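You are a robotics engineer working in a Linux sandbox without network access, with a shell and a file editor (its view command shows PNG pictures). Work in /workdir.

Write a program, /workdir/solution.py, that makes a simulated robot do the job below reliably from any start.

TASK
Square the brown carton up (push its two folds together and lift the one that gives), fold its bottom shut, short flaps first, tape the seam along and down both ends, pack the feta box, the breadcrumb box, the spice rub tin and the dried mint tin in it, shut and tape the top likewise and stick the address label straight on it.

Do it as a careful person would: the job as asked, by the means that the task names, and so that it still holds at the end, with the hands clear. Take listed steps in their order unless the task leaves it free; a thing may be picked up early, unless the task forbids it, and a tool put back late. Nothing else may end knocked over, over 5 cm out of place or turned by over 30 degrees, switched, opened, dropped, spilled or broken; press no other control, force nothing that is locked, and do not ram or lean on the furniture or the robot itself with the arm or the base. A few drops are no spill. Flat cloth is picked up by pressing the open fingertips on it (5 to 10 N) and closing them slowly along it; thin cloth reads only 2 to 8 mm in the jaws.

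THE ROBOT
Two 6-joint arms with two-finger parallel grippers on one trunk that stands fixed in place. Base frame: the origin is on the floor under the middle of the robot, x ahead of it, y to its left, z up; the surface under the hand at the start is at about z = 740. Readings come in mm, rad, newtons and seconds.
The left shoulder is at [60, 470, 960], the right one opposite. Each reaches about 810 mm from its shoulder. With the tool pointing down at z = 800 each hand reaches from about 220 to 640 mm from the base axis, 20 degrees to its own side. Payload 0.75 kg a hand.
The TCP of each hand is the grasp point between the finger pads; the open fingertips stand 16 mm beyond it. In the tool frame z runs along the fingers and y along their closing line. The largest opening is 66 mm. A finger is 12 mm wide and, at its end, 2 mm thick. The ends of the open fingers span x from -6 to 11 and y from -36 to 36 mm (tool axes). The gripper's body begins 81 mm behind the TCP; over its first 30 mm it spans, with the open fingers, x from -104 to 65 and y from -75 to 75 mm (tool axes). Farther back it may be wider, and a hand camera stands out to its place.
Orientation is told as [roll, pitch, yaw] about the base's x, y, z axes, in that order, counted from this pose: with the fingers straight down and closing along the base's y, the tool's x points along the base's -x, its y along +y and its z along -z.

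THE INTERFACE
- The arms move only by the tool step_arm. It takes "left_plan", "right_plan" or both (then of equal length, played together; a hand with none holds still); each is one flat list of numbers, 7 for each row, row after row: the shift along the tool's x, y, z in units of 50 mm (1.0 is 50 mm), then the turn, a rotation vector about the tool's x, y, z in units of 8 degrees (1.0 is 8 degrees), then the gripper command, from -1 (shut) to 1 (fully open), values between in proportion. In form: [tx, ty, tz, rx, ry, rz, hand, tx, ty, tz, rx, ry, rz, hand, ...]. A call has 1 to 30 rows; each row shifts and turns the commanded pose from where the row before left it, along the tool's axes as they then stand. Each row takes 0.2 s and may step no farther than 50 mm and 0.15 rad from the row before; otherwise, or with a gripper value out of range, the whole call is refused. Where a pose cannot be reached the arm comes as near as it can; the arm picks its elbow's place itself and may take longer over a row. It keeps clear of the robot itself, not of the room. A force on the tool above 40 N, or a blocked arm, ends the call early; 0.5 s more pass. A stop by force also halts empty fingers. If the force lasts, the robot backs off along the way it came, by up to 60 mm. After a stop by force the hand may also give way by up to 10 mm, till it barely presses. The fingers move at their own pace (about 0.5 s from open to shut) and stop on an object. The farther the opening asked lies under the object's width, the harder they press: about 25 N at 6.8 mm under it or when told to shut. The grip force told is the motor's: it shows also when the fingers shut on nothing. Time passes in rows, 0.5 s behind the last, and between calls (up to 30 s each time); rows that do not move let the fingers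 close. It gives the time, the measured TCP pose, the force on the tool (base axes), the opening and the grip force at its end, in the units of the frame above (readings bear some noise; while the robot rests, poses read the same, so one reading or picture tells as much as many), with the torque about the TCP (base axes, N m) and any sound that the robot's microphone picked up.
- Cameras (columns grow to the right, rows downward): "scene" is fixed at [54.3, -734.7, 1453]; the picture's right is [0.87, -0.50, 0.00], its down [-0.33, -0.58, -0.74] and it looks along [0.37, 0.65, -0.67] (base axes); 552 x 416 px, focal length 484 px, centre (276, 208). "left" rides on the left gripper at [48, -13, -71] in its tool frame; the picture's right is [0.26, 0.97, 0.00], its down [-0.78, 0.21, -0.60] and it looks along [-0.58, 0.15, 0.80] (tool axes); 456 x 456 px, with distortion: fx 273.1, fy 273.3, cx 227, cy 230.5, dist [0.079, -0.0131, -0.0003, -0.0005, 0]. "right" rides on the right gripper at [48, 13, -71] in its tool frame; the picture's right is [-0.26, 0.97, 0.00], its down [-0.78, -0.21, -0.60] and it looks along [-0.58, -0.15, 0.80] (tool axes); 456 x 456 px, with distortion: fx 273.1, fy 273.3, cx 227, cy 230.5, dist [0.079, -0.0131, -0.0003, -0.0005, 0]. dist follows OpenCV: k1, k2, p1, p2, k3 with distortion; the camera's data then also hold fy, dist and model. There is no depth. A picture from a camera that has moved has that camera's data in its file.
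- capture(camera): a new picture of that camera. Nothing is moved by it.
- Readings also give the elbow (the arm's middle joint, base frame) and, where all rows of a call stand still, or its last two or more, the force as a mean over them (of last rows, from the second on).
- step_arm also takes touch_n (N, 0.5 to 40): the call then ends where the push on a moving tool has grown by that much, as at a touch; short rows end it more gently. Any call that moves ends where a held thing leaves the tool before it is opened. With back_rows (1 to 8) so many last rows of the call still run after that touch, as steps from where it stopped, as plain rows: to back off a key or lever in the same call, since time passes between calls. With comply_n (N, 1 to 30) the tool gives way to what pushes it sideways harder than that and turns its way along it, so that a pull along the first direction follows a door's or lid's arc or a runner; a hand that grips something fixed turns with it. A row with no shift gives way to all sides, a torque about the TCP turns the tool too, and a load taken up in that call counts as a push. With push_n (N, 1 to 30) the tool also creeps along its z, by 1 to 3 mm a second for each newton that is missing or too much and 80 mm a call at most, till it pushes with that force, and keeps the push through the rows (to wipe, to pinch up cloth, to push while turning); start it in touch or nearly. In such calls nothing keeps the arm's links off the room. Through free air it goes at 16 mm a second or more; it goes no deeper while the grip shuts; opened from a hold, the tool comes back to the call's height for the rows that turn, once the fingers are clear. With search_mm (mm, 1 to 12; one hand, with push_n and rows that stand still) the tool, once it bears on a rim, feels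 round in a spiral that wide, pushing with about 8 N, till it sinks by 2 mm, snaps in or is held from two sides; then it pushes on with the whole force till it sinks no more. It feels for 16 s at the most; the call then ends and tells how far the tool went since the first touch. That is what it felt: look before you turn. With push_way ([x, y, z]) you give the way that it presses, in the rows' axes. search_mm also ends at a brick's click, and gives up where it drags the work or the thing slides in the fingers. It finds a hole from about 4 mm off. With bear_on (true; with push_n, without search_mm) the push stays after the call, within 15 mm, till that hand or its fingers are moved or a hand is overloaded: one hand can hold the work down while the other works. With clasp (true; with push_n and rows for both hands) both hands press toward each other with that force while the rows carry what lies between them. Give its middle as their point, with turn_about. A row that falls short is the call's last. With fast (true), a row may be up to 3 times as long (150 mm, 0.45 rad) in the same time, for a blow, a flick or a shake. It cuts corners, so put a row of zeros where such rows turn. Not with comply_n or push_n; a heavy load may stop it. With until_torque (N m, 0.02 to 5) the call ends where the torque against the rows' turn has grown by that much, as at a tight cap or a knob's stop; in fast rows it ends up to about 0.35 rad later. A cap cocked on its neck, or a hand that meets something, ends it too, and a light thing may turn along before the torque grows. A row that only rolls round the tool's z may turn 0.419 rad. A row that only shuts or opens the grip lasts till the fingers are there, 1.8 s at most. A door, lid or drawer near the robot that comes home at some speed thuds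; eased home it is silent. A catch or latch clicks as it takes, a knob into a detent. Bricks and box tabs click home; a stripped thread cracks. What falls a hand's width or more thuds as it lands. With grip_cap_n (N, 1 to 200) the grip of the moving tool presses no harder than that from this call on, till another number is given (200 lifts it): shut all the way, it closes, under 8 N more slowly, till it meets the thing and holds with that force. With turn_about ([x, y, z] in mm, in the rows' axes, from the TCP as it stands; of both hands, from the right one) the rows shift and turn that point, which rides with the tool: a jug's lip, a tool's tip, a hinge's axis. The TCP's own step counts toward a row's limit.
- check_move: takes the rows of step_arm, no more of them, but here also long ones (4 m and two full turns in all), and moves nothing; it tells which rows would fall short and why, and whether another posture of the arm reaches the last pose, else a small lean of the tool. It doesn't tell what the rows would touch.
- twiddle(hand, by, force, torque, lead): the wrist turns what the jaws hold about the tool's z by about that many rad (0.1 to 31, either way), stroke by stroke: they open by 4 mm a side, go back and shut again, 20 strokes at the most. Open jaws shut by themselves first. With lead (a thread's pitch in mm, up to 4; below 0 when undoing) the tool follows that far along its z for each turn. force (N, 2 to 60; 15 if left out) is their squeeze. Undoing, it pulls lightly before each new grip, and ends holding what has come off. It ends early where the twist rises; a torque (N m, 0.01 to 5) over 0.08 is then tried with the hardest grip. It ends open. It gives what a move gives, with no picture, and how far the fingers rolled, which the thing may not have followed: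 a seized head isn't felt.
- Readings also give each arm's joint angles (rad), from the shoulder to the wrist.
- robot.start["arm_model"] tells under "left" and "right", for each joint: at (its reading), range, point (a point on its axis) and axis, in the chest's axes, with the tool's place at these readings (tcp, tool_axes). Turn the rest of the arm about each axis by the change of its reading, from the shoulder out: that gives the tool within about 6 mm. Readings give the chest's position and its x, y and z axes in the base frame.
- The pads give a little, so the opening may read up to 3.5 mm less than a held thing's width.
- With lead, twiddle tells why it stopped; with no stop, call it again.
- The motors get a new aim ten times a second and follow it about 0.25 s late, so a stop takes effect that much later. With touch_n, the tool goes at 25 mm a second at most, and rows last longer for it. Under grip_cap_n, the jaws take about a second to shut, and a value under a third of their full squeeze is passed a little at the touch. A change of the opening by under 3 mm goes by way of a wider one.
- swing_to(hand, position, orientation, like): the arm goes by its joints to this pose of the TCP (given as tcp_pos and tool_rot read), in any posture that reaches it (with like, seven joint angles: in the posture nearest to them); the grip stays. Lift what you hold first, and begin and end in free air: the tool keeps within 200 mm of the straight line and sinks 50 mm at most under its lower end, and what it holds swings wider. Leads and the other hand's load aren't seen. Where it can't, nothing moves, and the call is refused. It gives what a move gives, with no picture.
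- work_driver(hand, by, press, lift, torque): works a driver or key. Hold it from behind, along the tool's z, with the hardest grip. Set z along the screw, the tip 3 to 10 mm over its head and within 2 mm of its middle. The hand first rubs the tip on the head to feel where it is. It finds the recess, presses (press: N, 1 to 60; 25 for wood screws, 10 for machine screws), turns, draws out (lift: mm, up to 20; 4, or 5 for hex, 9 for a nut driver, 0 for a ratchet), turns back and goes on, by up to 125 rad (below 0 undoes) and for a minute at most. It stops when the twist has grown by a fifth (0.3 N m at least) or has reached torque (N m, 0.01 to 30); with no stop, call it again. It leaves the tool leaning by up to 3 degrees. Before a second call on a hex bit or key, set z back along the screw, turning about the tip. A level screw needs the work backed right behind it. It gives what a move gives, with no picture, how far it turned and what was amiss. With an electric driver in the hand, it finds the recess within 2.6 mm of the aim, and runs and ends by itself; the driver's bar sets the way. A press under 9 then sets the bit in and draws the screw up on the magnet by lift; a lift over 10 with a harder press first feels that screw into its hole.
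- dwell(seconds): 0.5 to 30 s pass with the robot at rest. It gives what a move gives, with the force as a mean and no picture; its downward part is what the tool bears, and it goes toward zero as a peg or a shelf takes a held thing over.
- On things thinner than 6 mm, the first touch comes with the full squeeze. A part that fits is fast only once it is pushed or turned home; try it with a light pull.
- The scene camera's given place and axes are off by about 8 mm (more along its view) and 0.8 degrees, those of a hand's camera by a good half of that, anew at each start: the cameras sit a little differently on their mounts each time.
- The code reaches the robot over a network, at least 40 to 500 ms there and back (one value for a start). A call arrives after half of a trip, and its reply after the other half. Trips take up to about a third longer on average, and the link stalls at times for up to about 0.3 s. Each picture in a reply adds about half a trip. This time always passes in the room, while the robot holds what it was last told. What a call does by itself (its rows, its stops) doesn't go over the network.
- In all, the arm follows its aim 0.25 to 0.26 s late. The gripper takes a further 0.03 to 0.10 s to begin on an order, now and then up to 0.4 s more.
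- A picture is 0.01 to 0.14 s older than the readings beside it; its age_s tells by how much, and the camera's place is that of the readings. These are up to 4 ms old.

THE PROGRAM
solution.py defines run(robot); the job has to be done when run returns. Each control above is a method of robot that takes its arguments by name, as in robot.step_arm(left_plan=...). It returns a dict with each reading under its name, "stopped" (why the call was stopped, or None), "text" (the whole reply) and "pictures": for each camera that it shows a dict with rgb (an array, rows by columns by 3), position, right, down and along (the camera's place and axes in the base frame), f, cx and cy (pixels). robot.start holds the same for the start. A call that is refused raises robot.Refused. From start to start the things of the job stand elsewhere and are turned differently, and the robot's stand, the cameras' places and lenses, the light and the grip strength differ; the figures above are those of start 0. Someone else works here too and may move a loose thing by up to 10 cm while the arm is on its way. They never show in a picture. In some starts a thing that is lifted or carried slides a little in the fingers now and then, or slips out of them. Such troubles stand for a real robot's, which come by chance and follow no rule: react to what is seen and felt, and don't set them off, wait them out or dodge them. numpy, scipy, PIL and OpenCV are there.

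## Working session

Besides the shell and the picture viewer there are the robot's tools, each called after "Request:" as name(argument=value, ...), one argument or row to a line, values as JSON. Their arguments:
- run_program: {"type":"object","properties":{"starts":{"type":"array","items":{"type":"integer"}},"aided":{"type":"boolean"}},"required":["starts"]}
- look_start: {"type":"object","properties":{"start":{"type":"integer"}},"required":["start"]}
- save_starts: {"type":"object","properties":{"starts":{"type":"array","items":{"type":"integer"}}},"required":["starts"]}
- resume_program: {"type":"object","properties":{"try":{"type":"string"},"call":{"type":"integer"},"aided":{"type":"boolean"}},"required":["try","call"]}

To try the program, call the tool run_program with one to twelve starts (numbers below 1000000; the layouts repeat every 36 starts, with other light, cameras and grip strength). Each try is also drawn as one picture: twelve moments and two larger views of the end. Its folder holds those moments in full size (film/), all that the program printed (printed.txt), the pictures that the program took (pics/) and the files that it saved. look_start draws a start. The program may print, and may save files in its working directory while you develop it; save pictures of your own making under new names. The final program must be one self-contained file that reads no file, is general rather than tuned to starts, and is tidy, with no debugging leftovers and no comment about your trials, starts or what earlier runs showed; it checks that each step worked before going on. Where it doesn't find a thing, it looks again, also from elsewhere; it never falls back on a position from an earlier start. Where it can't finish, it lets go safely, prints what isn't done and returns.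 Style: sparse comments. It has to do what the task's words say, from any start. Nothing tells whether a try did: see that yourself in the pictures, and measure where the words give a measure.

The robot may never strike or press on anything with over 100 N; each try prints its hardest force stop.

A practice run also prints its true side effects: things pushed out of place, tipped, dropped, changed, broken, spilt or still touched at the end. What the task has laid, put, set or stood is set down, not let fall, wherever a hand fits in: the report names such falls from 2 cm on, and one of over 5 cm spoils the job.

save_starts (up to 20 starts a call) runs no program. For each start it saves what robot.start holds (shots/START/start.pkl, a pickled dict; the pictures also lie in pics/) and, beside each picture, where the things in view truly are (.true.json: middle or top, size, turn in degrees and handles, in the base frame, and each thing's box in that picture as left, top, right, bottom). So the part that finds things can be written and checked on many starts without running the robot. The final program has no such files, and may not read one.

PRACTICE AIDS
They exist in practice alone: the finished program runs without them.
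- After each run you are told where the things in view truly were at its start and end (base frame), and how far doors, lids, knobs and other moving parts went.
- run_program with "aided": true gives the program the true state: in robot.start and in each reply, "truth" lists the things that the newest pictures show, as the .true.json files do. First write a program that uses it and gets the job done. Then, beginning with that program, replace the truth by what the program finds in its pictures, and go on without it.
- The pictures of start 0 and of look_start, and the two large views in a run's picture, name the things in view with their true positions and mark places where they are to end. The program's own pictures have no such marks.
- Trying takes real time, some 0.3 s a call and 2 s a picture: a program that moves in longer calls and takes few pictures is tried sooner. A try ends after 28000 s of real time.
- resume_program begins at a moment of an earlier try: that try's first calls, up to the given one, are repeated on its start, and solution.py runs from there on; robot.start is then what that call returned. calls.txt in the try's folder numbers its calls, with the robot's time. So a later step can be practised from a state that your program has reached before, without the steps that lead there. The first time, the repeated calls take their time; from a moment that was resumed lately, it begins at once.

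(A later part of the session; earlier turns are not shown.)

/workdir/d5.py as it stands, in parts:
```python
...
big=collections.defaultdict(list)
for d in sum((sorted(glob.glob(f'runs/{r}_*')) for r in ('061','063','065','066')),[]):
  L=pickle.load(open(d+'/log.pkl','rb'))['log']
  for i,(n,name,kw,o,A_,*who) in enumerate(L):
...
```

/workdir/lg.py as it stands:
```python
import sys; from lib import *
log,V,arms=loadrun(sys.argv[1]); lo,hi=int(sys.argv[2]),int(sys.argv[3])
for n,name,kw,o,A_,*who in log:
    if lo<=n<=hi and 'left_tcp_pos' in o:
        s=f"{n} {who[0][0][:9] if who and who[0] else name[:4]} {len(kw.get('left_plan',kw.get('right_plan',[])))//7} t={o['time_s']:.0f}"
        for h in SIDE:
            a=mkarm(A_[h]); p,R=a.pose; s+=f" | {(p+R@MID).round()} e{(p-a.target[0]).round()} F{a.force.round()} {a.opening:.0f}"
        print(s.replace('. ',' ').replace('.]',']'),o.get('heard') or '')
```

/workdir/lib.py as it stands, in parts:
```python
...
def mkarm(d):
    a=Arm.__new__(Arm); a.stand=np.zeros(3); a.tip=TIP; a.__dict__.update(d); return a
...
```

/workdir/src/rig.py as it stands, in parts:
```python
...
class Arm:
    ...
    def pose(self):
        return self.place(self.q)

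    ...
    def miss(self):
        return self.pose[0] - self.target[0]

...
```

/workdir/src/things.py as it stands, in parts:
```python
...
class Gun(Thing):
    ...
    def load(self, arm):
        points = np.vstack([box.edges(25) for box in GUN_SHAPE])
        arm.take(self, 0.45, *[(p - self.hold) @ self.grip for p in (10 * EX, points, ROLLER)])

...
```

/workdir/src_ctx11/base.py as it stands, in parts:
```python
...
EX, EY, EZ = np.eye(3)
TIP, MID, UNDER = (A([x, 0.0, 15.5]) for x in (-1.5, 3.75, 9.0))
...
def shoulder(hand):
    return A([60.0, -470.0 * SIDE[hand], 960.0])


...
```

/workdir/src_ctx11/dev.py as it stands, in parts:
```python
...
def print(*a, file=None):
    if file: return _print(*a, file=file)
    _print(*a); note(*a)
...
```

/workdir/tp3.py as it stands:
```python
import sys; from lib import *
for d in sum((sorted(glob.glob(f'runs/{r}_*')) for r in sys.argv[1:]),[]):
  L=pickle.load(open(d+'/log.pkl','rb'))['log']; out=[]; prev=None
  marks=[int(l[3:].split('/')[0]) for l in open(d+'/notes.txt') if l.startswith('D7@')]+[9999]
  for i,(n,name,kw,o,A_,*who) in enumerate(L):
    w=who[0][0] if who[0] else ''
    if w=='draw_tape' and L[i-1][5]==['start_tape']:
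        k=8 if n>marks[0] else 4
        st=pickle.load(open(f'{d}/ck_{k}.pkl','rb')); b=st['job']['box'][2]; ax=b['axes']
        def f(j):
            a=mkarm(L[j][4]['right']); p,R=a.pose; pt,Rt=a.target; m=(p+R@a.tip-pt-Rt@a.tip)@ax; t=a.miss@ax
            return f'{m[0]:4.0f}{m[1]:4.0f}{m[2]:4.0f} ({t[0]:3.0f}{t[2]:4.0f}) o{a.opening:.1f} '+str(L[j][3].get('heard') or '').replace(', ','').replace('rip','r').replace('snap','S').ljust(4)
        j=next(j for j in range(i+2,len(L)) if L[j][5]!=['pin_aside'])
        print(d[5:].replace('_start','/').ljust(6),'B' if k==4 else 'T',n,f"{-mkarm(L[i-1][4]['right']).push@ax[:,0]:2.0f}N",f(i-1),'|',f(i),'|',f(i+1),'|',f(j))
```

```bash
cd /workdir; python3 tp3.py 063 065 066; ls runs/066_start30 runs/066_start30/film
```

```text
063/11 B 186  8N   -3  -3   1 ( -6   1) o22.6 r    |   -9  -2   2 ( -7   2) o22.0 rr   |   -1  -3   2 ( -3   2) o22.0 rr   |    5  -1   2 (  0   2) o22.0 rrrr
063/29 B 196  8N   -5  -1   1 ( -7   1) o23.3 r    |   -9  -2   2 ( -7   2) o21.8 r    |   -4  -5   2 ( -4   2) o21.8 rr   |    5  -2   3 (  2   2) o21.8 rrr 
063/29 T 488  8N   -4  -2  -1 ( -7  -1) o23.3 Srr  |  -11  -4  -1 ( -8  -1) o21.8 rr   |   -4  -5  -1 ( -3  -1) o21.8 rr   |   -2  -2  -0 ( -3  -1) o21.8 rrr 
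063/29 T 548  8N   -4  -2   0 ( -7   1) o23.4 Sr   |  -10  -5  -2 ( -6  -2) o21.8 rr   |   -6  -8  -2 ( -5  -2) o21.8 rr   |   -4  -4  -2 ( -5  -2) o21.8 rrr 
063/29 T 608  8N   -5   1   2 ( -7   2) o23.2 Sr   |  -10  -1   1 ( -8   1) o21.8 rr   |   -3  -3   1 ( -3   1) o21.8 rr   |   -2  -0   2 ( -3   2) o21.8 rrr 
063/29 T 670  8N   -6  -1  -2 ( -7  -1) o23.3 Sr   |  -12  -3  -0 ( -8  -1) o21.8 rr   |   -4  -5  -1 ( -3  -0) o21.8 rr   |    1  -1  -0 ( -2  -0) o21.8 rrrr
063/29 T 733  8N   -5  -2  -1 ( -6  -1) o23.2 Sr   |   -9  -3   1 ( -6   1) o21.8 r    |   -2  -5   1 ( -2   1) o21.8 rr   |    1  -1   2 ( -1   2) o21.8 rrr 
063/29 T 793  8N   -5  -2  -2 ( -6  -3) o23.3 Sr   |  -11  -6  -4 ( -5  -4) o21.8 rr   |   -5  -7  -3 ( -3  -3) o21.8 rr   |    2  -2  -2 (  1  -2) o21.8 rrrr
063/3  B 180  8N   -4  -0   3 ( -7   4) o22.8 r    |  -11  -3   1 ( -7   0) o21.8 rr   |   -6  -7  -0 ( -4  -0) o21.8 rr   |    3  -2   1 ( -0   0) o21.8 rrr 
063/3  T 510  8N   -3   0   4 ( -6   4) o22.6 r    |   -9  -3  -1 ( -7  -2) o21.8 rr   |   -3  -5  -2 ( -3  -2) o21.8 rr   |    1   1  -2 ( -3  -2) o21.8 rrrr
063/3  T 566  8N   -4  -0   2 ( -6   2) o22.6 r    |   -9  -5  -3 ( -5  -4) o21.8 rr   |   -5  -6  -3 ( -3  -3) o21.8 rr   |    1  -1  -3 ( -1  -4) o21.8 rrr 
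063/3  T 623  8N   -3  -0   1 ( -6   2) o22.6 Sr   |   -7  -2  -0 ( -5  -0) o21.8 rr   |   -2  -4  -1 ( -2  -1) o21.8 rr   |    2   0  -1 ( -1  -1) o21.8 rrr 
063/3  T 681  8N   -2   1   2 ( -5   2) o22.6 r    |   -8  -4  -2 ( -5  -2) o21.8 rr   |   -2  -5  -2 ( -1  -2) o21.8 rr   |    1  -2  -3 ( -1  -3) o21.8 rrrr
063/3  T 737  8N   -3  -0   1 ( -5   1) o22.6 SrSr |   -8  -5  -2 ( -5  -2) o21.8 rr   |   -2  -6  -1 ( -2  -1) o21.8 rr   |    3   0  -2 (  0  -2) o21.8 rrr 
063/3  T 795  8N   -2   0   1 ( -5   1) o22.6 SrSr |   -8  -4  -1 ( -4  -2) o21.8 rr   |   -0  -7  -2 ( -0  -2) o21.8 rr   |    5   1  -2 (  1  -2) o21.8 rrr 
063/7  B 171  8N   -3  -2   1 ( -5   1) o22.4 r    |  -10  -4  -3 ( -5  -4) o21.8 rr   |   -4  -5  -3 ( -3  -3) o21.8 rr   |    2   1  -2 ( -0  -2) o21.8 rrrr
063/7  T 491  8N   -4   1   2 ( -5   2) o22.4 rr   |   -8  -5  -4 ( -4  -4) o21.8 r    |   -2  -5  -3 ( -1  -3) o21.8 rr   |    3  -0  -3 (  0  -4) o21.8 rrr 
063/7  T 551  8N   -5   2   6 ( -6   6) o22.4 r    |  -10  -5  -6 ( -6  -6) o21.8 rr   |   -3  -7  -4 ( -2  -4) o21.8 rr   |    1  -1  -4 ( -2  -4) o21.8 rrr 
063/7  T 604  8N   -6   2   5 ( -7   5) o22.4 r    |  -10  -6  -7 ( -7  -7) o21.8 r    |   -5  -8  -6 ( -4  -6) o21.8 rr   |   -3  -3  -5 ( -3  -6) o21.8 rrr 
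063/7  T 663  8N   -5   2   1 ( -7   2) o22.4 r    |  -10  -3  -5 ( -7  -5) o21.8 rr   |   -6  -5  -4 ( -5  -5) o21.8 rr   |   -2   1  -4 ( -4  -4) o21.8 rrr 
063/7  T 720  8N   -4   1   4 ( -6   4) o22.4 r    |  -10  -4  -5 ( -7  -5) o21.8 rr   |   -5  -5  -4 ( -5  -4) o21.8 rr   |   -2   2  -3 ( -4  -3) o21.8 rrrr
063/7  T 777  8N   -3   1   4 ( -6   4) o22.4 r    |  -11  -4  -4 ( -8  -5) o21.8 rr   |   -6  -5  -4 ( -5  -4) o21.8 rr   |   -3   1  -3 ( -5  -3) o21.8 rrr 
065/11 B 198  8N    0  -0   1 ( -5   1) o22.6 r    |  -10  -3  -1 ( -7  -1) o21.7 rr   |   -3  -4   0 ( -3   0) o21.7 rr   |    5  -0   0 (  1  -0) o22.0 rrrr
065/18 B 180  8N   -1   0   2 ( -7   3) o22.8 r    |  -12  -4  -0 ( -8  -0) o21.9 rr   |   -4  -6  -0 ( -4  -0) o21.9 rr   |    4  -1   1 ( -2  -0) o21.9 rrr 
065/18 T 461  8N   -0  -1   1 ( -5   1) o22.5 r    |   -9  -3  -1 ( -6  -1) o21.9 rr   |   -2  -6  -1 ( -3  -1) o21.9 rr   |    1   1  -0 ( -2  -1) o21.9 rrrr
065/2  B 174  8N   -2  -2   1 ( -7   2) o22.6 r    |  -10  -3   3 ( -7   3) o21.8 r    |   -2  -5   2 ( -3   2) o21.8 rr   |    5  -1   2 ( -1   2) o21.8 rrrr
065/2  T 446  8N   -2  -2   1 ( -7   1) o22.4 r    |   -9  -4  -2 ( -7  -2) o21.8 rr   |   -2  -6  -2 ( -4  -2) o21.8 rr   |    1   0  -2 ( -4  -2) o21.8 rrrr
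065/25 B 172  8N   -4   1   2 ( -8   3) o23.3 r    |  -10  -3   1 ( -7   1) o21.8 r    |   -3  -5   0 ( -3  -0) o21.8 rr   |    4   1   1 (  0   0) o21.8 rrrr
065/26 B 207  8N   -4  -1   5 ( -7   6) o22.8 r    |  -12  -5  -1 ( -8  -1) o21.7 rr   |   -7  -9  -0 ( -5  -0) o21.7 rr   |    2   1   1 ( -1   0) o22.0 rrrr
065/26 T 517  8N   -5   1   5 ( -7   5) o22.8 r    |   -8  -3   3 ( -5   3) o21.7 rr   |   -4  -5   3 ( -4   3) o21.7 rr   |    3   1   3 ( -1   2) o22.0 rrr 
066/10 B 188  8N   -3  -2   2 ( -6   3) o22.9 r    |  -10  -5  -2 ( -6  -2) o21.9 r    |   -3  -6  -1 ( -2  -1) o21.9 rr   |    4  -1  -0 (  1  -1) o21.9 rrrr
066/10 T 464  8N   -4   0   2 ( -7   3) o22.9 r    |   -9  -6  -3 ( -5  -3) o21.9 rr   |   -1  -9  -3 ( -1  -3) o21.9 rr   |    0  -0  -2 ( -1  -2) o21.9 rrr 
066/14 B 203  8N   -3  -1  -0 ( -6   0) o23.1 r    |   -9  -2   1 ( -6   1) o21.8 rr   |   -3  -5   2 ( -3   2) o21.8 rr   |    3   2   1 (  1   1) o21.8 rrrr
066/14 T 490  8N   -4   1   1 ( -5   1) o22.8 r    |   -8  -3  -2 ( -4  -2) o21.8 rr   |   -1  -4  -2 (  0  -2) o21.8 rr   |    1   1  -2 ( -1  -2) o21.8 rrr 
066/15 B 218  8N   -2  -0   3 ( -5   3) o22.8 r    |  -10  -2   1 ( -8   1) o21.6 rr   |   -2  -3   2 ( -3   2) o21.6 rr   |    3   1   2 ( -0   2) o21.9 rrrr
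066/15 T 521  8N   -5  -2  -0 ( -8  -0) o22.8 Sr   |    7  -9  -7 ( -1  -7) o23.7 r    |    6 -10  -7 ( -3  -7) o28.8 r    |    0  -3  -8 ( -4  -9) o27.3 S   
066/15 T 587  8N   -4  -2   0 ( -8   1) o22.8 r    |   -9  -3  -1 ( -7  -1) o21.9 rr   |   -2  -4  -2 ( -3  -2) o21.9 rr   |    1   2  -0 ( -3  -1) o21.9 rrr 
066/30 B 187 11N  -11   0   4 (-12   4) o24.2 r    |    7 -13 -13 (  1 -13) o24.2      |   22 -14 -16 (  9 -18) o32.5      |    1  -6 -10 ( -2 -11) o19.5 S   
066/52 B 189  8N   -5  -1   3 ( -7   3) o23.2 r    |  -10  -4  -1 ( -7  -2) o22.0 r    |   -4  -7  -1 ( -4  -1) o22.0 rr   |    2  -1  -1 ( -1  -1) o22.0 rrrr
066/52 T 455  8N   -6   1   3 ( -7   3) o23.0 r    |  -10  -4  -3 ( -6  -3) o22.0 r    |   -4  -5  -2 ( -3  -2) o22.0 rr   |    0   1  -2 ( -1  -2) o22.0 rrrr
066/54 B 173  8N   -1  -1   2 ( -7   2) o22.6 r    |  -10  -3  -2 ( -6  -3) o21.8 rr   |   -4  -5  -2 ( -3  -3) o21.8 rr   |    3  -2  -2 (  0  -2) o21.8 rrrr
066/54 T 489  8N   -4   2   8 ( -7   9) o22.4 r    |  -10  -8  -5 ( -5  -5) o21.8 rr   |   -3 -11  -4 ( -2  -5) o21.8 rr   |   -1  -3  -3 ( -2  -3) o21.8 rrrr
runs/066_start30:
calls.txt
ck_1.pkl
ck_2.pkl
ck_3.pkl
ck_4.pkl
film
film.png
log.pkl
notes.txt
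pics
printed.txt
solution.py

runs/066_start30/film:
00_0s.png
01_30s.png
02_95s.png
03_133s.png
04_174s.png
05_222s.png
06_305s.png
07_364s.png
08_452s.png
09_554s.png
10_702s.png
11_743s.png
```

```bash
cd /workdir; python3 lg.py 066_start30 176 190; echo; python3 lg.py 066_start15 516 524; echo;  python3 lg.py 066_start15 583 589; echo; python3 lg.py 066_start14 200 205
```

```text
177 aim_gun 2 t=402 | [ 347 -173  925] e[ 0  1 -5] F[ 0 -1 26] 66 | [ 518 -323 1139] e[-0 -1 -2] F[-8 -2 -9] 22 
179 start_tap 8 t=404 | [ 347 -173  925] e[ 0  1 -5] F[ 0 -0 26] 66 | [ 514 -320 1043] e[-2  0 -4] F[0 0 0] 22 
180 start_tap 1 t=405 | [ 347 -173  925] e[ 0  1 -5] F[ 0 -0 26] 66 | [ 516 -321 1047] e[ 1 -0 -0] F[ 1  0 -8] 22 
181 start_tap 7 t=407 | [ 347 -173  925] e[ 0  1 -5] F[-1 -1 27] 66 | [ 494 -301 1043] e[-6  4 -3] F[12 -2 -3] 24 
182 start_tap 7 t=409 | [ 347 -173  925] e[ 0  1 -5] F[ 1  0 27] 66 | [ 493 -297 1091] e[-6  7  4] F[  4  -2 -10] 24 
183 start_tap 6 t=410 | [ 347 -173  925] e[ 0  1 -5] F[ 0  0 27] 66 | [ 513 -322 1045] e[-1 -3 -2] F[ 1  0 -0] 22 
184 start_tap 1 t=411 | [ 347 -173  925] e[ 0  1 -5] F[ 0  0 26] 66 | [ 515 -319 1047] e[ 1 -0  1] F[-8 -2 -7] 22 
185 start_tap 6 t=413 | [ 347 -173  925] e[ 0  1 -5] F[ 0  0 26] 66 | [ 490 -298 1042] e[-9  7 -5] F[ 7 -2 -7] 24 
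186 start_tap 7 t=415 | [ 347 -173  925] e[ 0  1 -5] F[ 0  1 25] 66 | [ 492 -294 1091] e[-8 10  4] F[ 4 -2 -8] 24 rip
187 draw_tape 17 t=419 | [ 347 -173  925] e[ 0  1 -5] F[-1  1 26] 66 | [ 471 -283 1096] e[ -2  -4 -13] F[10 -3 -0] 24 
188 draw_tape 9 t=422 | [ 343 -175  927] e[-4 -1 -3] F[-2  0 28] 66 | [ 423 -231 1091] e[  4  -9 -18] F[14 -2 -0] 32 
189 pin_aside 7 t=424 | [ 345 -176  961] e[-1 -2  1] F[-1  1 -5] 66 | [ 412 -219 1091] e[ -5   3 -18] F[ 5  3 -2] 20 
190 pin_aside 18 t=428 | [ 385 -132  957] e[ 2 -1  2] F[  8 -12  -1] 0 | [ 411 -218 1091] e[ -6   4 -18] F[ 4  2 -2] 20 

516 start_tap 8 t=1075 | [ 354 -184  851] e[-3  2 -2] F[ 0  0 26] 65 | [ 506 -350  972] e[-2  1 -3] F[ 0  0 -0] 22 
517 start_tap 1 t=1076 | [ 354 -184  851] e[-3  2 -2] F[-0  0 26] 65 | [ 507 -350  972] e[-1  1 -3] F[-6 -0 -4] 22 
518 start_tap 1 t=1076 | [ 354 -184  851] e[-3  2 -2] F[ 0  1 25] 65 | [ 508 -350  975] e[ 0  1 -0] F[ 2  2 -9] 22 
519 start_tap 7 t=1079 | [ 354 -184  851] e[-3  2 -2] F[-0  1 26] 65 | [ 490 -330  970] e[-5  4 -5] F[12 -3 -5] 23 rip, snap, rip
520 start_tap 6 t=1080 | [ 354 -184  851] e[-3  2 -2] F[-0  1 26] 65 | [ 489 -327 1010] e[-5  6 -0] F[  3  -2 -11] 23 snap, rip
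521 draw_tape 17 t=1085 | [ 354 -184  850] e[-2  2 -2] F[-0  1 27] 65 | [ 467 -307 1026] e[-4 -2 -7] F[ 9 -4  5] 24 rip
522 draw_tape 9 t=1087 | [ 354 -184  850] e[-2  2 -2] F[-1 -0 27] 65 | [ 416 -243 1025] e[-6 -1 -7] F[ 4 -1  8] 29 rip
523 pin_aside 7 t=1090 | [ 355 -187  883] e[-2 -1  0] F[ 1 -1 -4] 66 | [ 416 -243 1026] e[-7 -1 -6] F[ 5 -0  8] 28 
524 pin_aside 14 t=1093 | [ 399 -148  879] e[ 1 -0  1] F[-10  11   2] 0 | [ 416 -243 1027] e[-7 -1 -6] F[ 4 -0  8] 28 

583 start_tap 1 t=1217 | [ 353 -183  851] e[-2  3 -2] F[-2  5 26] 66 | [ 504 -351  972] e[-2  0 -4] F[ 2  2 -9] 22 
584 start_tap 1 t=1218 | [ 353 -183  851] e[-2  3 -2] F[-3  4 27] 66 | [ 507 -352  977] e[ 1 -0  1] F[  1   1 -10] 22 
585 start_tap 7 t=1220 | [ 353 -183  849] e[-3  3 -3] F[-1  4 26] 66 | [ 486 -328  974] e[-6  6 -2] F[12 -3 -4] 23 rip
586 start_tap 6 t=1222 | [ 353 -183  849] e[-3  3 -3] F[-2  3 26] 66 | [ 487 -327 1012] e[-5  7  1] F[  4  -2 -10] 23 rip
587 draw_tape 17 t=1226 | [ 353 -183  849] e[-3  3 -3] F[-1  1 26] 66 | [ 463 -301 1032] e[-7  4 -1] F[ 8 -1 12] 22 rip, rip
588 draw_tape 9 t=1228 | [ 353 -183  849] e[-3  3 -3] F[-2  2 27] 66 | [ 417 -242 1032] e[-5 -0 -2] F[ 6  2 13] 22 rip, rip
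589 pin_aside 7 t=1230 | [ 354 -187  883] e[-2 -1  1] F[ 2 -3 -5] 66 | [ 416 -242 1033] e[-6  0 -0] F[ 5  2 13] 22 

200 start_tap 8 t=443 | [ 350 -169  926] e[-1  2 -3] F[-1  0 28] 66 | [ 509 -329 1045] e[-0  0 -2] F[ 0 -1 -0] 22 
201 start_tap 7 t=445 | [ 350 -169  926] e[-1  2 -3] F[ 0 -0 28] 66 | [ 491 -310 1042] e[-4  3 -5] F[14 -2 -3] 23 
202 start_tap 7 t=447 | [ 350 -169  926] e[-1  2 -3] F[-0  0 28] 66 | [ 492 -307 1087] e[-3  6  0] F[  4  -2 -10] 23 rip
203 draw_tape 17 t=452 | [ 350 -169  926] e[-2  2 -3] F[ 0 -0 26] 66 | [ 465 -281 1111] e[-6  3  1] F[ 6 -0 12] 22 rip, rip
204 draw_tape 9 t=454 | [ 350 -169  926] e[-2  2 -3] F[-0  0 27] 66 | [ 414 -225 1112] e[-5 -1  2] F[ 7  3 13] 22 rip, rip
205 pin_aside 7 t=456 | [ 351 -171  957] e[-1 -0 -2] F[ 0  0 -4] 66 | [ 413 -225 1112] e[-6 -1  2] F[ 6  2 13] 22 
```

```bash
cd /workdir; cat > tp4.py <<'E'
import sys; from lib import *
for d in sum((sorted(glob.glob(f'runs/{r}_*')) for r in sys.argv[1:]),[]):
  L=pickle.load(open(d+'/log.pkl','rb'))['log']
  marks=[int(l[3:].split('/')[0]) for l in open(d+'/notes.txt') if l.startswith('D7@')]+[9999]
  for i,(n,name,kw,o,A_,*who) in enumerate(L):
    w=who[0][0] if who[0] else ''
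    if w=='draw_tape' and L[i-1][5]==['start_tape']:
        k=8 if n>marks[0] else 4
        st=pickle.load(open(f'{d}/ck_{k}.pkl','rb')); b=st['job']['box'][2]; ax=b['axes']; c=b['centre']+EZ*(b['height']+8)
        s=''
        for j in range(i+2,len(L)):
            if L[j][5]==['pin_aside']: continue
            if L[j][5]!=['draw_tape']: break
            a=mkarm(L[j][4]['right']); pt,Rt=a.target; x=(pt+Rt@a.tip-c)@ax
            s+=f"{x[0]:.0f}:{a.miss[2]:.0f}/{a.opening:.0f}"+('S' if 'snap' in str(L[j][3].get('heard')) else '')+' '
        print(d[5:].replace('_start','/').ljust(6),'B' if k==4 else 'T',s)
E
python3 tp4.py 065 066; cat src/fold.py
```

```text
065/11 B -105:-0/22 -118:-0/22 -123:-14/22 -130:-2/22 -128:-3/22 -128:-5/22 -170:-1/22S 
065/18 B -105:-0/22 -118:-13/22 -130:-1/22 -128:-4/22 -128:-6/22 -170:-0/22S 
065/18 T -105:-1/22 -118:-13/22 -130:-9/22 -128:-7/23 -128:-6/22S -170:-2/22S 
065/2  B -105:2/22 -118:-6/22 -130:-4/22 -128:-6/22 -128:-6/22 -170:-4/22S 
065/2  T -105:-2/22 -118:-12/22 -130:-11/22 -128:-10/22 -128:-9/22S -170:-5/22S 
065/25 B -105:0/22 -118:-13/22 -130:-4/22 -128:-4/23 -128:-4/23 -170:1/23S 
065/26 B -106:0/22 -119:-15/22 -131:-4/22 -129:-2/22 -128:-3/23 -171:1/23S 
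065/26 T -105:2/22 -118:2/22 -123:-8/22 -130:-4/23 -128:-2/23 -128:-3/23S -170:1/23S 
066/10 B -105:-1/22 -118:-10/22 -130:-1/22 -128:-5/23 -128:-4/23 -170:0/23S 
066/10 T -105:-2/22 -118:-10/22 -130:-5/22 -128:-5/23 -128:-5/23S -170:-1/23S 
066/14 B -105:1/22 -118:-12/22 -130:-1/22 -128:-5/22 -128:-4/22 -170:-0/22S 
066/14 T -105:-2/22 -118:-11/22 -130:-4/22 -128:-6/23 -128:-6/23 -170:0/23S 
066/15 B -105:2/22 -119:1/22 -124:-9/22 -130:-5/22 -128:-9/23 -128:-9/23 -170:-5/23S 
066/15 T -105:-9/27S -118:-9/27 -123:-9/27 -128:-10/27 -133:-9/27 -138:-9/27 -143:-9/27 -148:-9/27 -128:-3/24 -128:-1/25 -170:-4/22 
066/15 T -106:-1/22 -119:-12/22 -131:-11/22 -129:-11/23 -128:-10/23 -171:-6/23S 
066/30 B -105:-11/20S -118:-11/20 -123:-11/20 -128:-11/20 -133:-11/20 -138:-11/20 -143:-10/20 -148:-11/20 -128:19/20 -128:15/20 -170:1/20 
066/52 B -105:-1/22 -118:-14/22 -130:-1/22 -128:-6/23 -128:-5/23 -170:-3/23S 
066/52 T -105:-2/22 -118:-11/22 -130:-2/23 -128:-5/23 -128:-5/23S -170:-0/23S 
066/54 B -105:-2/22 -118:-10/22 -130:-2/22 -128:-3/22 -128:-6/22 -170:0/22S 
066/54 T -105:-3/22 -118:-8/22 -123:-9/22 -128:-10/22 -130:-5/22 -128:-2/22 -128:-1/22 -170:3/22S 
def flap_point(angle, radius, off):
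    """Inward and upward from the crease to a point outside a flap that is folded in by the angle; and the way to push."""
    s, c = math.sin(math.radians(angle)), math.cos(math.radians(angle))
    return radius * s - off * c, radius * c + off * s, (c, -s)


def fold_short_flaps(rig, box):
    """Leaves the left hand pinning the left flap, and the carton with it."""
    left, right = rig.left, rig.right

    def fold(side, R, angle, off=4.0, force=0.0):
        inward, up, _ = flap_point(angle, np.interp(angle, [0, 100], [55, 38]), off)
        return at(box.at(side * (115 - inward), 28 + 4 * side, up), R, SHUT, -EZ * force, UNDER)

    tools = {}
    for arm, side, options in ((left, -1, [(k, h, 0) for k in (58, 64) for h in (0, 10, -10, 20, -20, -30)]),
                               (right, 1, [(k, h, 30) for k in (44, 38) for h in (156, 168, 144)])):
        poses = {(k, h, r): lean(k, heading(box.turn + h), r) for k, h, r in options}
        pick, q = rig.choose(arm, {o: [fold(side, R, 0, 35), fold(side, R, 50), fold(side, R, 110)] for o, R in poses.items()})
        tools[side] = poses[pick]
        rig.travel(arm, q, SHUT)
    rig.both([tuple(fold(s, tools[s], 0, 16) for s in (-1, 1))], 15)
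    rig.settle(left, right, tolerance=2.0)
    rig.both([tuple(fold(s, tools[s], a) for s in (-1, 1)) for a in range(0, 101, 10)], 10)
    rig.go(left, fold(-1, tools[-1], 110, force=15), speed=4)
    rig.go(right, *[fold(1, tools[1], a, 7) for a in (85, 70, 55)], fold(1, tools[1], 55, 30), speed=12)


def crease_short_flap(rig, box, side):
    """Holds the flap far down for a while, so that it stays flat."""
    right = rig.right

    def press(roll, angle, off=6.0, force=0.0):
        inward, up, (a, b) = flap_point(angle, np.interp(angle, [100, 155], [40, 31]), off)
        R = lean(np.interp(angle, [100, 155], [24, 13]), -side * box.e, roll)
        return at(box.at(side * (115 - inward), 0, up), R, SHUT, (EZ * b - side * box.e * a) * force, MID)

    ways = {roll: [press(roll, 55, 25), press(roll, 100), press(roll, 155)] for roll in (45, -45, 135, -135)}
    roll, q = rig.choose(right, ways, ('carton', 'table'), enough=7)
    rig.travel(right, q, SHUT, but=['carton'])
    rig.settle(right, tolerance=2.0)
    rig.go(right, *[press(roll, a, force=5) for a in range(55, 156, 10)], speed=10)
    rig.call('dwell', seconds=7)
    rig.go(right, *[press(roll, a, 8) for a in range(145, 70, -10)], speed=8)
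    rig.go(right, right.here()._replace(p=right.target[0] + EZ * 70))


def unpin(rig, box):
    p, R = rig.left.target
    rig.go(rig.left, Stop(p + EZ * 14, R), Stop(p + EZ * 45 - box.e * 10, R), Stop(p + EZ * 60 - box.e * 80, R), speed=12)


def back_left_wall(rig, box):
    left = rig.left
    ways = {(k, h, roll): [at(box.at(-118.5 - gap, 0, -22), lean(k, heading(box.turn + h), roll), SHUT, tip=MID)
                           for gap in (45, 12, 1)] for roll in (0, -90) for k in (90, 82, 74) for h in (0, -15, -30, -45)}
    pick, q = rig.choose(left, ways, ('carton', 'arm'))
    rig.travel(left, q, SHUT, but=['carton'])
    rig.go(left, ways[pick][1])
    rig.settle(left, tolerance=2.0)
    rig.go(left, ways[pick][2], speed=6)


def long_flap_stop(box, side, R, angle, off=0.0, force=None):
    outside = np.interp(angle, [-60, 0, 90], [10, 5, 3.5]) + off
    inward, up, (a, b) = flap_point(angle, np.interp(angle, [-60, 0, 90], [80, 68, 58]), outside)
    force = np.interp(angle, [-50, 0, 25, 90], [1, 2, 5, 5]) if force is None else force
    return at(box.at(-50 - 4 * side, side * (80 - inward), up + 4.3), R, SHUT, (EZ * b - side * box.n * a) * force, A([6, 0, 15.5]))


def reach_long_flap(rig, box, side, start):
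    """Takes a hand to the outside of its flap; returns the tool's axes."""
    arm = rig.left if side > 0 else rig.right
    options = [(k, h) for k in (56, 62, 68) for h in (-14, -4, -24, -34, 4)] if side > 0 else [(48, 163), (42, 150)]
    ways = {}
    for k, h in options:
        R = lean(k, heading(box.turn + h))
        ready = long_flap_stop(box, side, R, start, 22, 0)
        ways[k, h] = [ready._replace(p=ready.p + EZ * 45), ready] + [long_flap_stop(box, side, R, a) for a in (start, 45, 90)]
    pick, q = rig.choose(arm, ways, ('carton', 'flaps', 'table', 'arm'))
    rig.travel(arm, q, SHUT, but=['carton'])
    rig.go(arm, ways[pick][1])
    rig.settle(arm, tolerance=2.0)
    return ways[pick][1].R


def fold_long_flaps(rig, box):
    """Both at once, so that the carton stays where it is."""
    rig.world['flaps'] = box.long_flaps() + box.block(LID)
    try:
        front, back = [reach_long_flap(rig, box, side, start) for side, start in zip((-1, 1), box.long)]
    finally:
        del rig.world['flaps']

    def pair(angles, *args):
        return long_flap_stop(box, 1, back, angles[1], *args), long_flap_stop(box, -1, front, angles[0], *args)

    rig.both([pair(np.maximum(box.long, a)) for a in np.linspace(min(box.long), 30, 7)], 10)
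    if max(abs(arm.miss @ box.n) for arm in (rig.left, rig.right)) > 18:
        rig.both([pair(box.long, 22, 0)], 10)
        raise Failed('the long flaps are stuck')
    rig.both([pair(np.maximum(box.long, a)) for a in np.linspace(38, 90, 7)], 10)
    rig.call('dwell', seconds=5)
    rig.both([pair((a, a), 5, 0) for a in range(88, 40, -9)], 9)
    rig.both([tuple(Stop(arm.target[0] + EZ * 40 + box.e * s, arm.target[1]) for arm, s in ((rig.left, -20), (rig.right, 90)))])
    box.long = [52.0] * 2


def flatten_short_flaps(rig, box):
    rig.world['carton'], rig.world['flaps'] = box.block(85), box.long_flaps()
    try:
        fold_short_flaps(rig, box)
        crease_short_flap(rig, box, 1)
        unpin(rig, box)
        back_left_wall(rig, box)
        crease_short_flap(rig, box, -1)
        withdraw(rig, rig.left, -box.e * 30)
    finally:
        del rig.world['flaps']
    box.short = [90.0] * 2


def fold_flaps(rig, box):
    for _ in range(4):
        if max(box.long) < 30:
            with recovering(rig):
                flatten_short_flaps(rig, box)
            inspect(rig, box)
        if min(box.short) > 75 or max(box.long) >= 30:
            with recovering(rig):
                fold_long_flaps(rig, box)
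            inspect(rig, box)
            if min(box.long) > 30:
                return
    raise Failed(f'the {box.side} flaps do not fold')


def spread_long_flaps(rig, box):
    """Bends both long flaps outward, to let a hand in."""
    def stop(side, R, angle, off=0.0, force=0.0):
        inward, up, (a, b) = flap_point(angle, np.interp(angle, [-85, 0], [58, 64]), -4 - off)
        return at(box.at(-40 - 4 * side, side * (80 - inward), up + 4.3), R, SHUT, (side * box.n * a - EZ * b) * force, MID)

    rig.world['carton'] = box.walls()
    tools = {}
    for arm, side, options in ((rig.left, 1, [(k, h) for k in (46, 52, 58, 40) for h in (0, 10, -10, 20, -20)]),
                               (rig.right, -1, [(k, h) for k in (20, 30, 10) for h in (180, 160, 135, 90)])):
        ways = {}
        for k, h in options:
            R = lean(k, heading(box.turn + h))
            ready = stop(side, R, 0, 18)
            ways[k, h] = [ready._replace(p=ready.p + EZ * 50), ready] + [stop(side, R, a) for a in (0, -45, -90)]
        pick, q = rig.choose(arm, ways, ('arm',))
        tools[side] = ways[pick][1].R
        rig.travel(arm, q, SHUT)

    def pair(*args):
        return tuple(stop(side, tools[side], *args) for side in (1, -1))

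    rig.both([pair(0, 18)], 15)
    rig.settle(rig.left, rig.right, tolerance=2.0)
    rig.both([pair(a, 0, 4) for a in range(0, -91, -18)], 10)
    rig.call('dwell', seconds=6)
    rig.both([pair(a, 6) for a in (-75, -60, -45)], 9)
    rig.both([tuple(Stop(arm.target[0] + EZ * 70, arm.target[1]) for arm in (rig.left, rig.right))])
    box.long = [SPREAD] * 2


def open_wide(rig, box):
    for _ in range(3):
        with recovering(rig):
            spread_long_flaps(rig, box)
        inspect(rig, box)
        if max(box.long) < -35:
            return
    raise Failed('the long flaps do not stay out of the way')
```

```bash
cd /workdir; grep -H "Trouble" runs/06[0-6]*/printed.txt | cut -c6-150 | sed 's/_start/\//; s/\/printed.txt//' | head -70; cat > t_touch.py <<'E'
import sys; from lib import *
for d in sum((sorted(glob.glob(f'runs/{r}_*')) for r in sys.argv[1:]),[]):
  L=pickle.load(open(d+'/log.pkl','rb'))['log']
  for i,(n,name,kw,o,A_,*who) in enumerate(L):
    if who[0]==['open_sleeve'] and name=='step_arm' and 'left_plan' in kw and 'right_plan' in kw:
        a=mkarm(A_['right']); pt,Rt=a.target; p,R=a.pose
        if (pt+Rt@UNDER)[2]<736:
            b=mkarm(L[i-1][4]['right']); l=mkarm(A_['left'])
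            print(d[5:],n,f'tipz {(p+R@UNDER)[2]:.1f} miss {a.miss[2]:.1f} before {b.miss[2]:.1f} F {a.force[2]:.0f} reach {np.linalg.norm((p-shoulder("right"))[:2]):.0f} | left {(l.pose[0]+l.pose[1]@(MID+2*EY))[2]:.1f} F {l.force[2]:.0f}')
E
python3 t_touch.py 063 065 066
```

```text
060/11:Trouble: the tape gun did not show from close by
060/11:Trouble: the tape gun did not show from close by
060/25:Trouble: the carton did not show from close by
060/25:Trouble: the carton did not show from close by
060/25:Trouble: the carton did not show from close by
060/25:Trouble: the carton did not show from close by
060/25:Trouble: the carton did not show from close by
060/25:Trouble: the carton did not show from close by
060/25:Trouble: the carton did not show from close by
060/25:Trouble: the carton did not show from close by
060/25:Trouble: the carton did not show from close by
060/25:Trouble: the carton did not show from close by
060/25:Trouble: the carton did not show from close by
060/25:Trouble: the carton did not show from close by
060/29:Trouble: the tape gun did not show from close by
060/29:Trouble: the tape gun did not show from close by
060/29:Trouble: the tape gun did not show from close by
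060/3:Trouble: the carton did not show from close by
060/3:Trouble: the carton did not show from close by
061/16:Trouble: the fold did not give
061/25:Trouble: the right arm finds no room to work
061/25:Trouble: the right arm finds no room to work
061/25:Trouble: the right arm finds no room to work
061/29:Trouble: the fold did not give
061/29:Trouble: the carton did not show from close by
061/7:Trouble: the right arm finds no room to work
061/7:Trouble: the right arm finds no room to work
061/7:Trouble: the right arm finds no room to work
063/11:Trouble: the breadcrumb box did not show from close by
063/3:Trouble: the feta box did not show from close by
065/11:Trouble: the carton did not show from close by
065/16:Trouble: stopped in row 5 (left hand): the force on the tool passed its limit at 40 N (the readings are from after the st
065/18:Trouble: stopped in row 1 (left hand): the force on the tool passed its limit at 44 N (the readings are from after the st
065/18:Trouble: stopped in row 1 (left hand): the force on the tool passed its limit at 42 N (the readings are from after the st
065/18:Trouble: stopped in row 1 (left hand): the force on the tool passed its limit at 44 N (the readings are from after the st
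065/25:Trouble: the feta box is not in sight
065/25:Trouble: the feta box is out of reach
065/25:Trouble: the feta box is out of reach
065/25:Trouble: the feta box is out of reach
065/25:Trouble: the feta box is out of reach
065/25:Trouble: the feta box is out of reach
065/25:Trouble: the feta box is out of reach
065/25:Trouble: the feta box is out of reach
065/26:Trouble: the load has left the hand
065/26:Trouble: stopped in row 3 (left hand): the held thing left the tool; the commanded pose is now the measured one
066/14:Trouble: the carton did not show from close by
066/14:Trouble: stopped in row 2 (right hand): the force on the tool passed its limit at 40 N (the readings are from after the s
066/15:Trouble: left hand out of reach, approached as far as the arm can: row 6 (row 6: the arm would meet the robot's body; sho
066/15:Trouble: the carton has been moved
066/15:Trouble: the breadcrumb box has been moved
066/30:Trouble: the right arm finds no room to work
066/30:Trouble: the right arm finds no room to work
066/30:Trouble: the right arm finds no room to work
066/30:Trouble: the right arm finds no room to work
066/30:Trouble: the right arm finds no room to work
066/54:Trouble: the feta box did not show from close by
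066/54:Trouble: the feta box has been moved
063_start11 70 tipz 737.5 miss 1.7 before -0.4 F 11 reach 531 | left 737.1 F 8
063_start16 75 tipz 740.9 miss 6.7 before -0.2 F 17 reach 374 | left 738.3 F 18
063_start25 61 tipz 741.7 miss 7.5 before 2.3 F 15 reach 405 | left 738.2 F 15
063_start29 78 tipz 740.5 miss 6.2 before -0.8 F 22 reach 350 | left 737.3 F 7
063_start3 67 tipz 739.2 miss 5.0 before -0.3 F 22 reach 320 | left 738.7 F 10
063_start7 54 tipz 737.6 miss 3.4 before 0.8 F 11 reach 380 | left 737.1 F 13
065_start11 71 tipz 738.4 miss 2.6 before -0.8 F 7 reach 529 | left 737.5 F 12
065_start16 74 tipz 741.0 miss 6.8 before -0.4 F 17 reach 373 | left 737.9 F 15
065_start18 69 tipz 738.9 miss 4.7 before -0.5 F 20 reach 326 | left 738.6 F 15
065_start2 68 tipz 738.4 miss 4.1 before -0.4 F 20 reach 321 | left 739.2 F 14
065_start25 60 tipz 741.8 miss 7.6 before 1.1 F 21 reach 406 | left 738.1 F 11
065_start26 66 tipz 738.7 miss 4.5 before 0.8 F 14 reach 349 | left 739.2 F 13
066_start10 70 tipz 739.2 miss 5.0 before 1.3 F 10 reach 497 | left 737.8 F 12
066_start14 79 tipz 741.5 miss 7.3 before 0.3 F 37 reach 277 | left 737.9 F 10
066_start14 94 tipz 741.2 miss 7.0 before 0.4 F 34 reach 274 | left 738.1 F 11
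066_start15 96 tipz 741.0 miss 6.7 before 1.0 F 15 reach 384 | left 741.5 F 18
066_start30 74 tipz 740.6 miss 6.4 before -1.1 F 29 reach 313 | left 737.0 F 11
066_start52 75 tipz 739.9 miss 5.6 before 0.6 F 17 reach 373 | left 738.1 F 15
066_start54 68 tipz 739.0 miss 4.8 before 0.6 F 18 reach 332 | left 737.7 F 7
```

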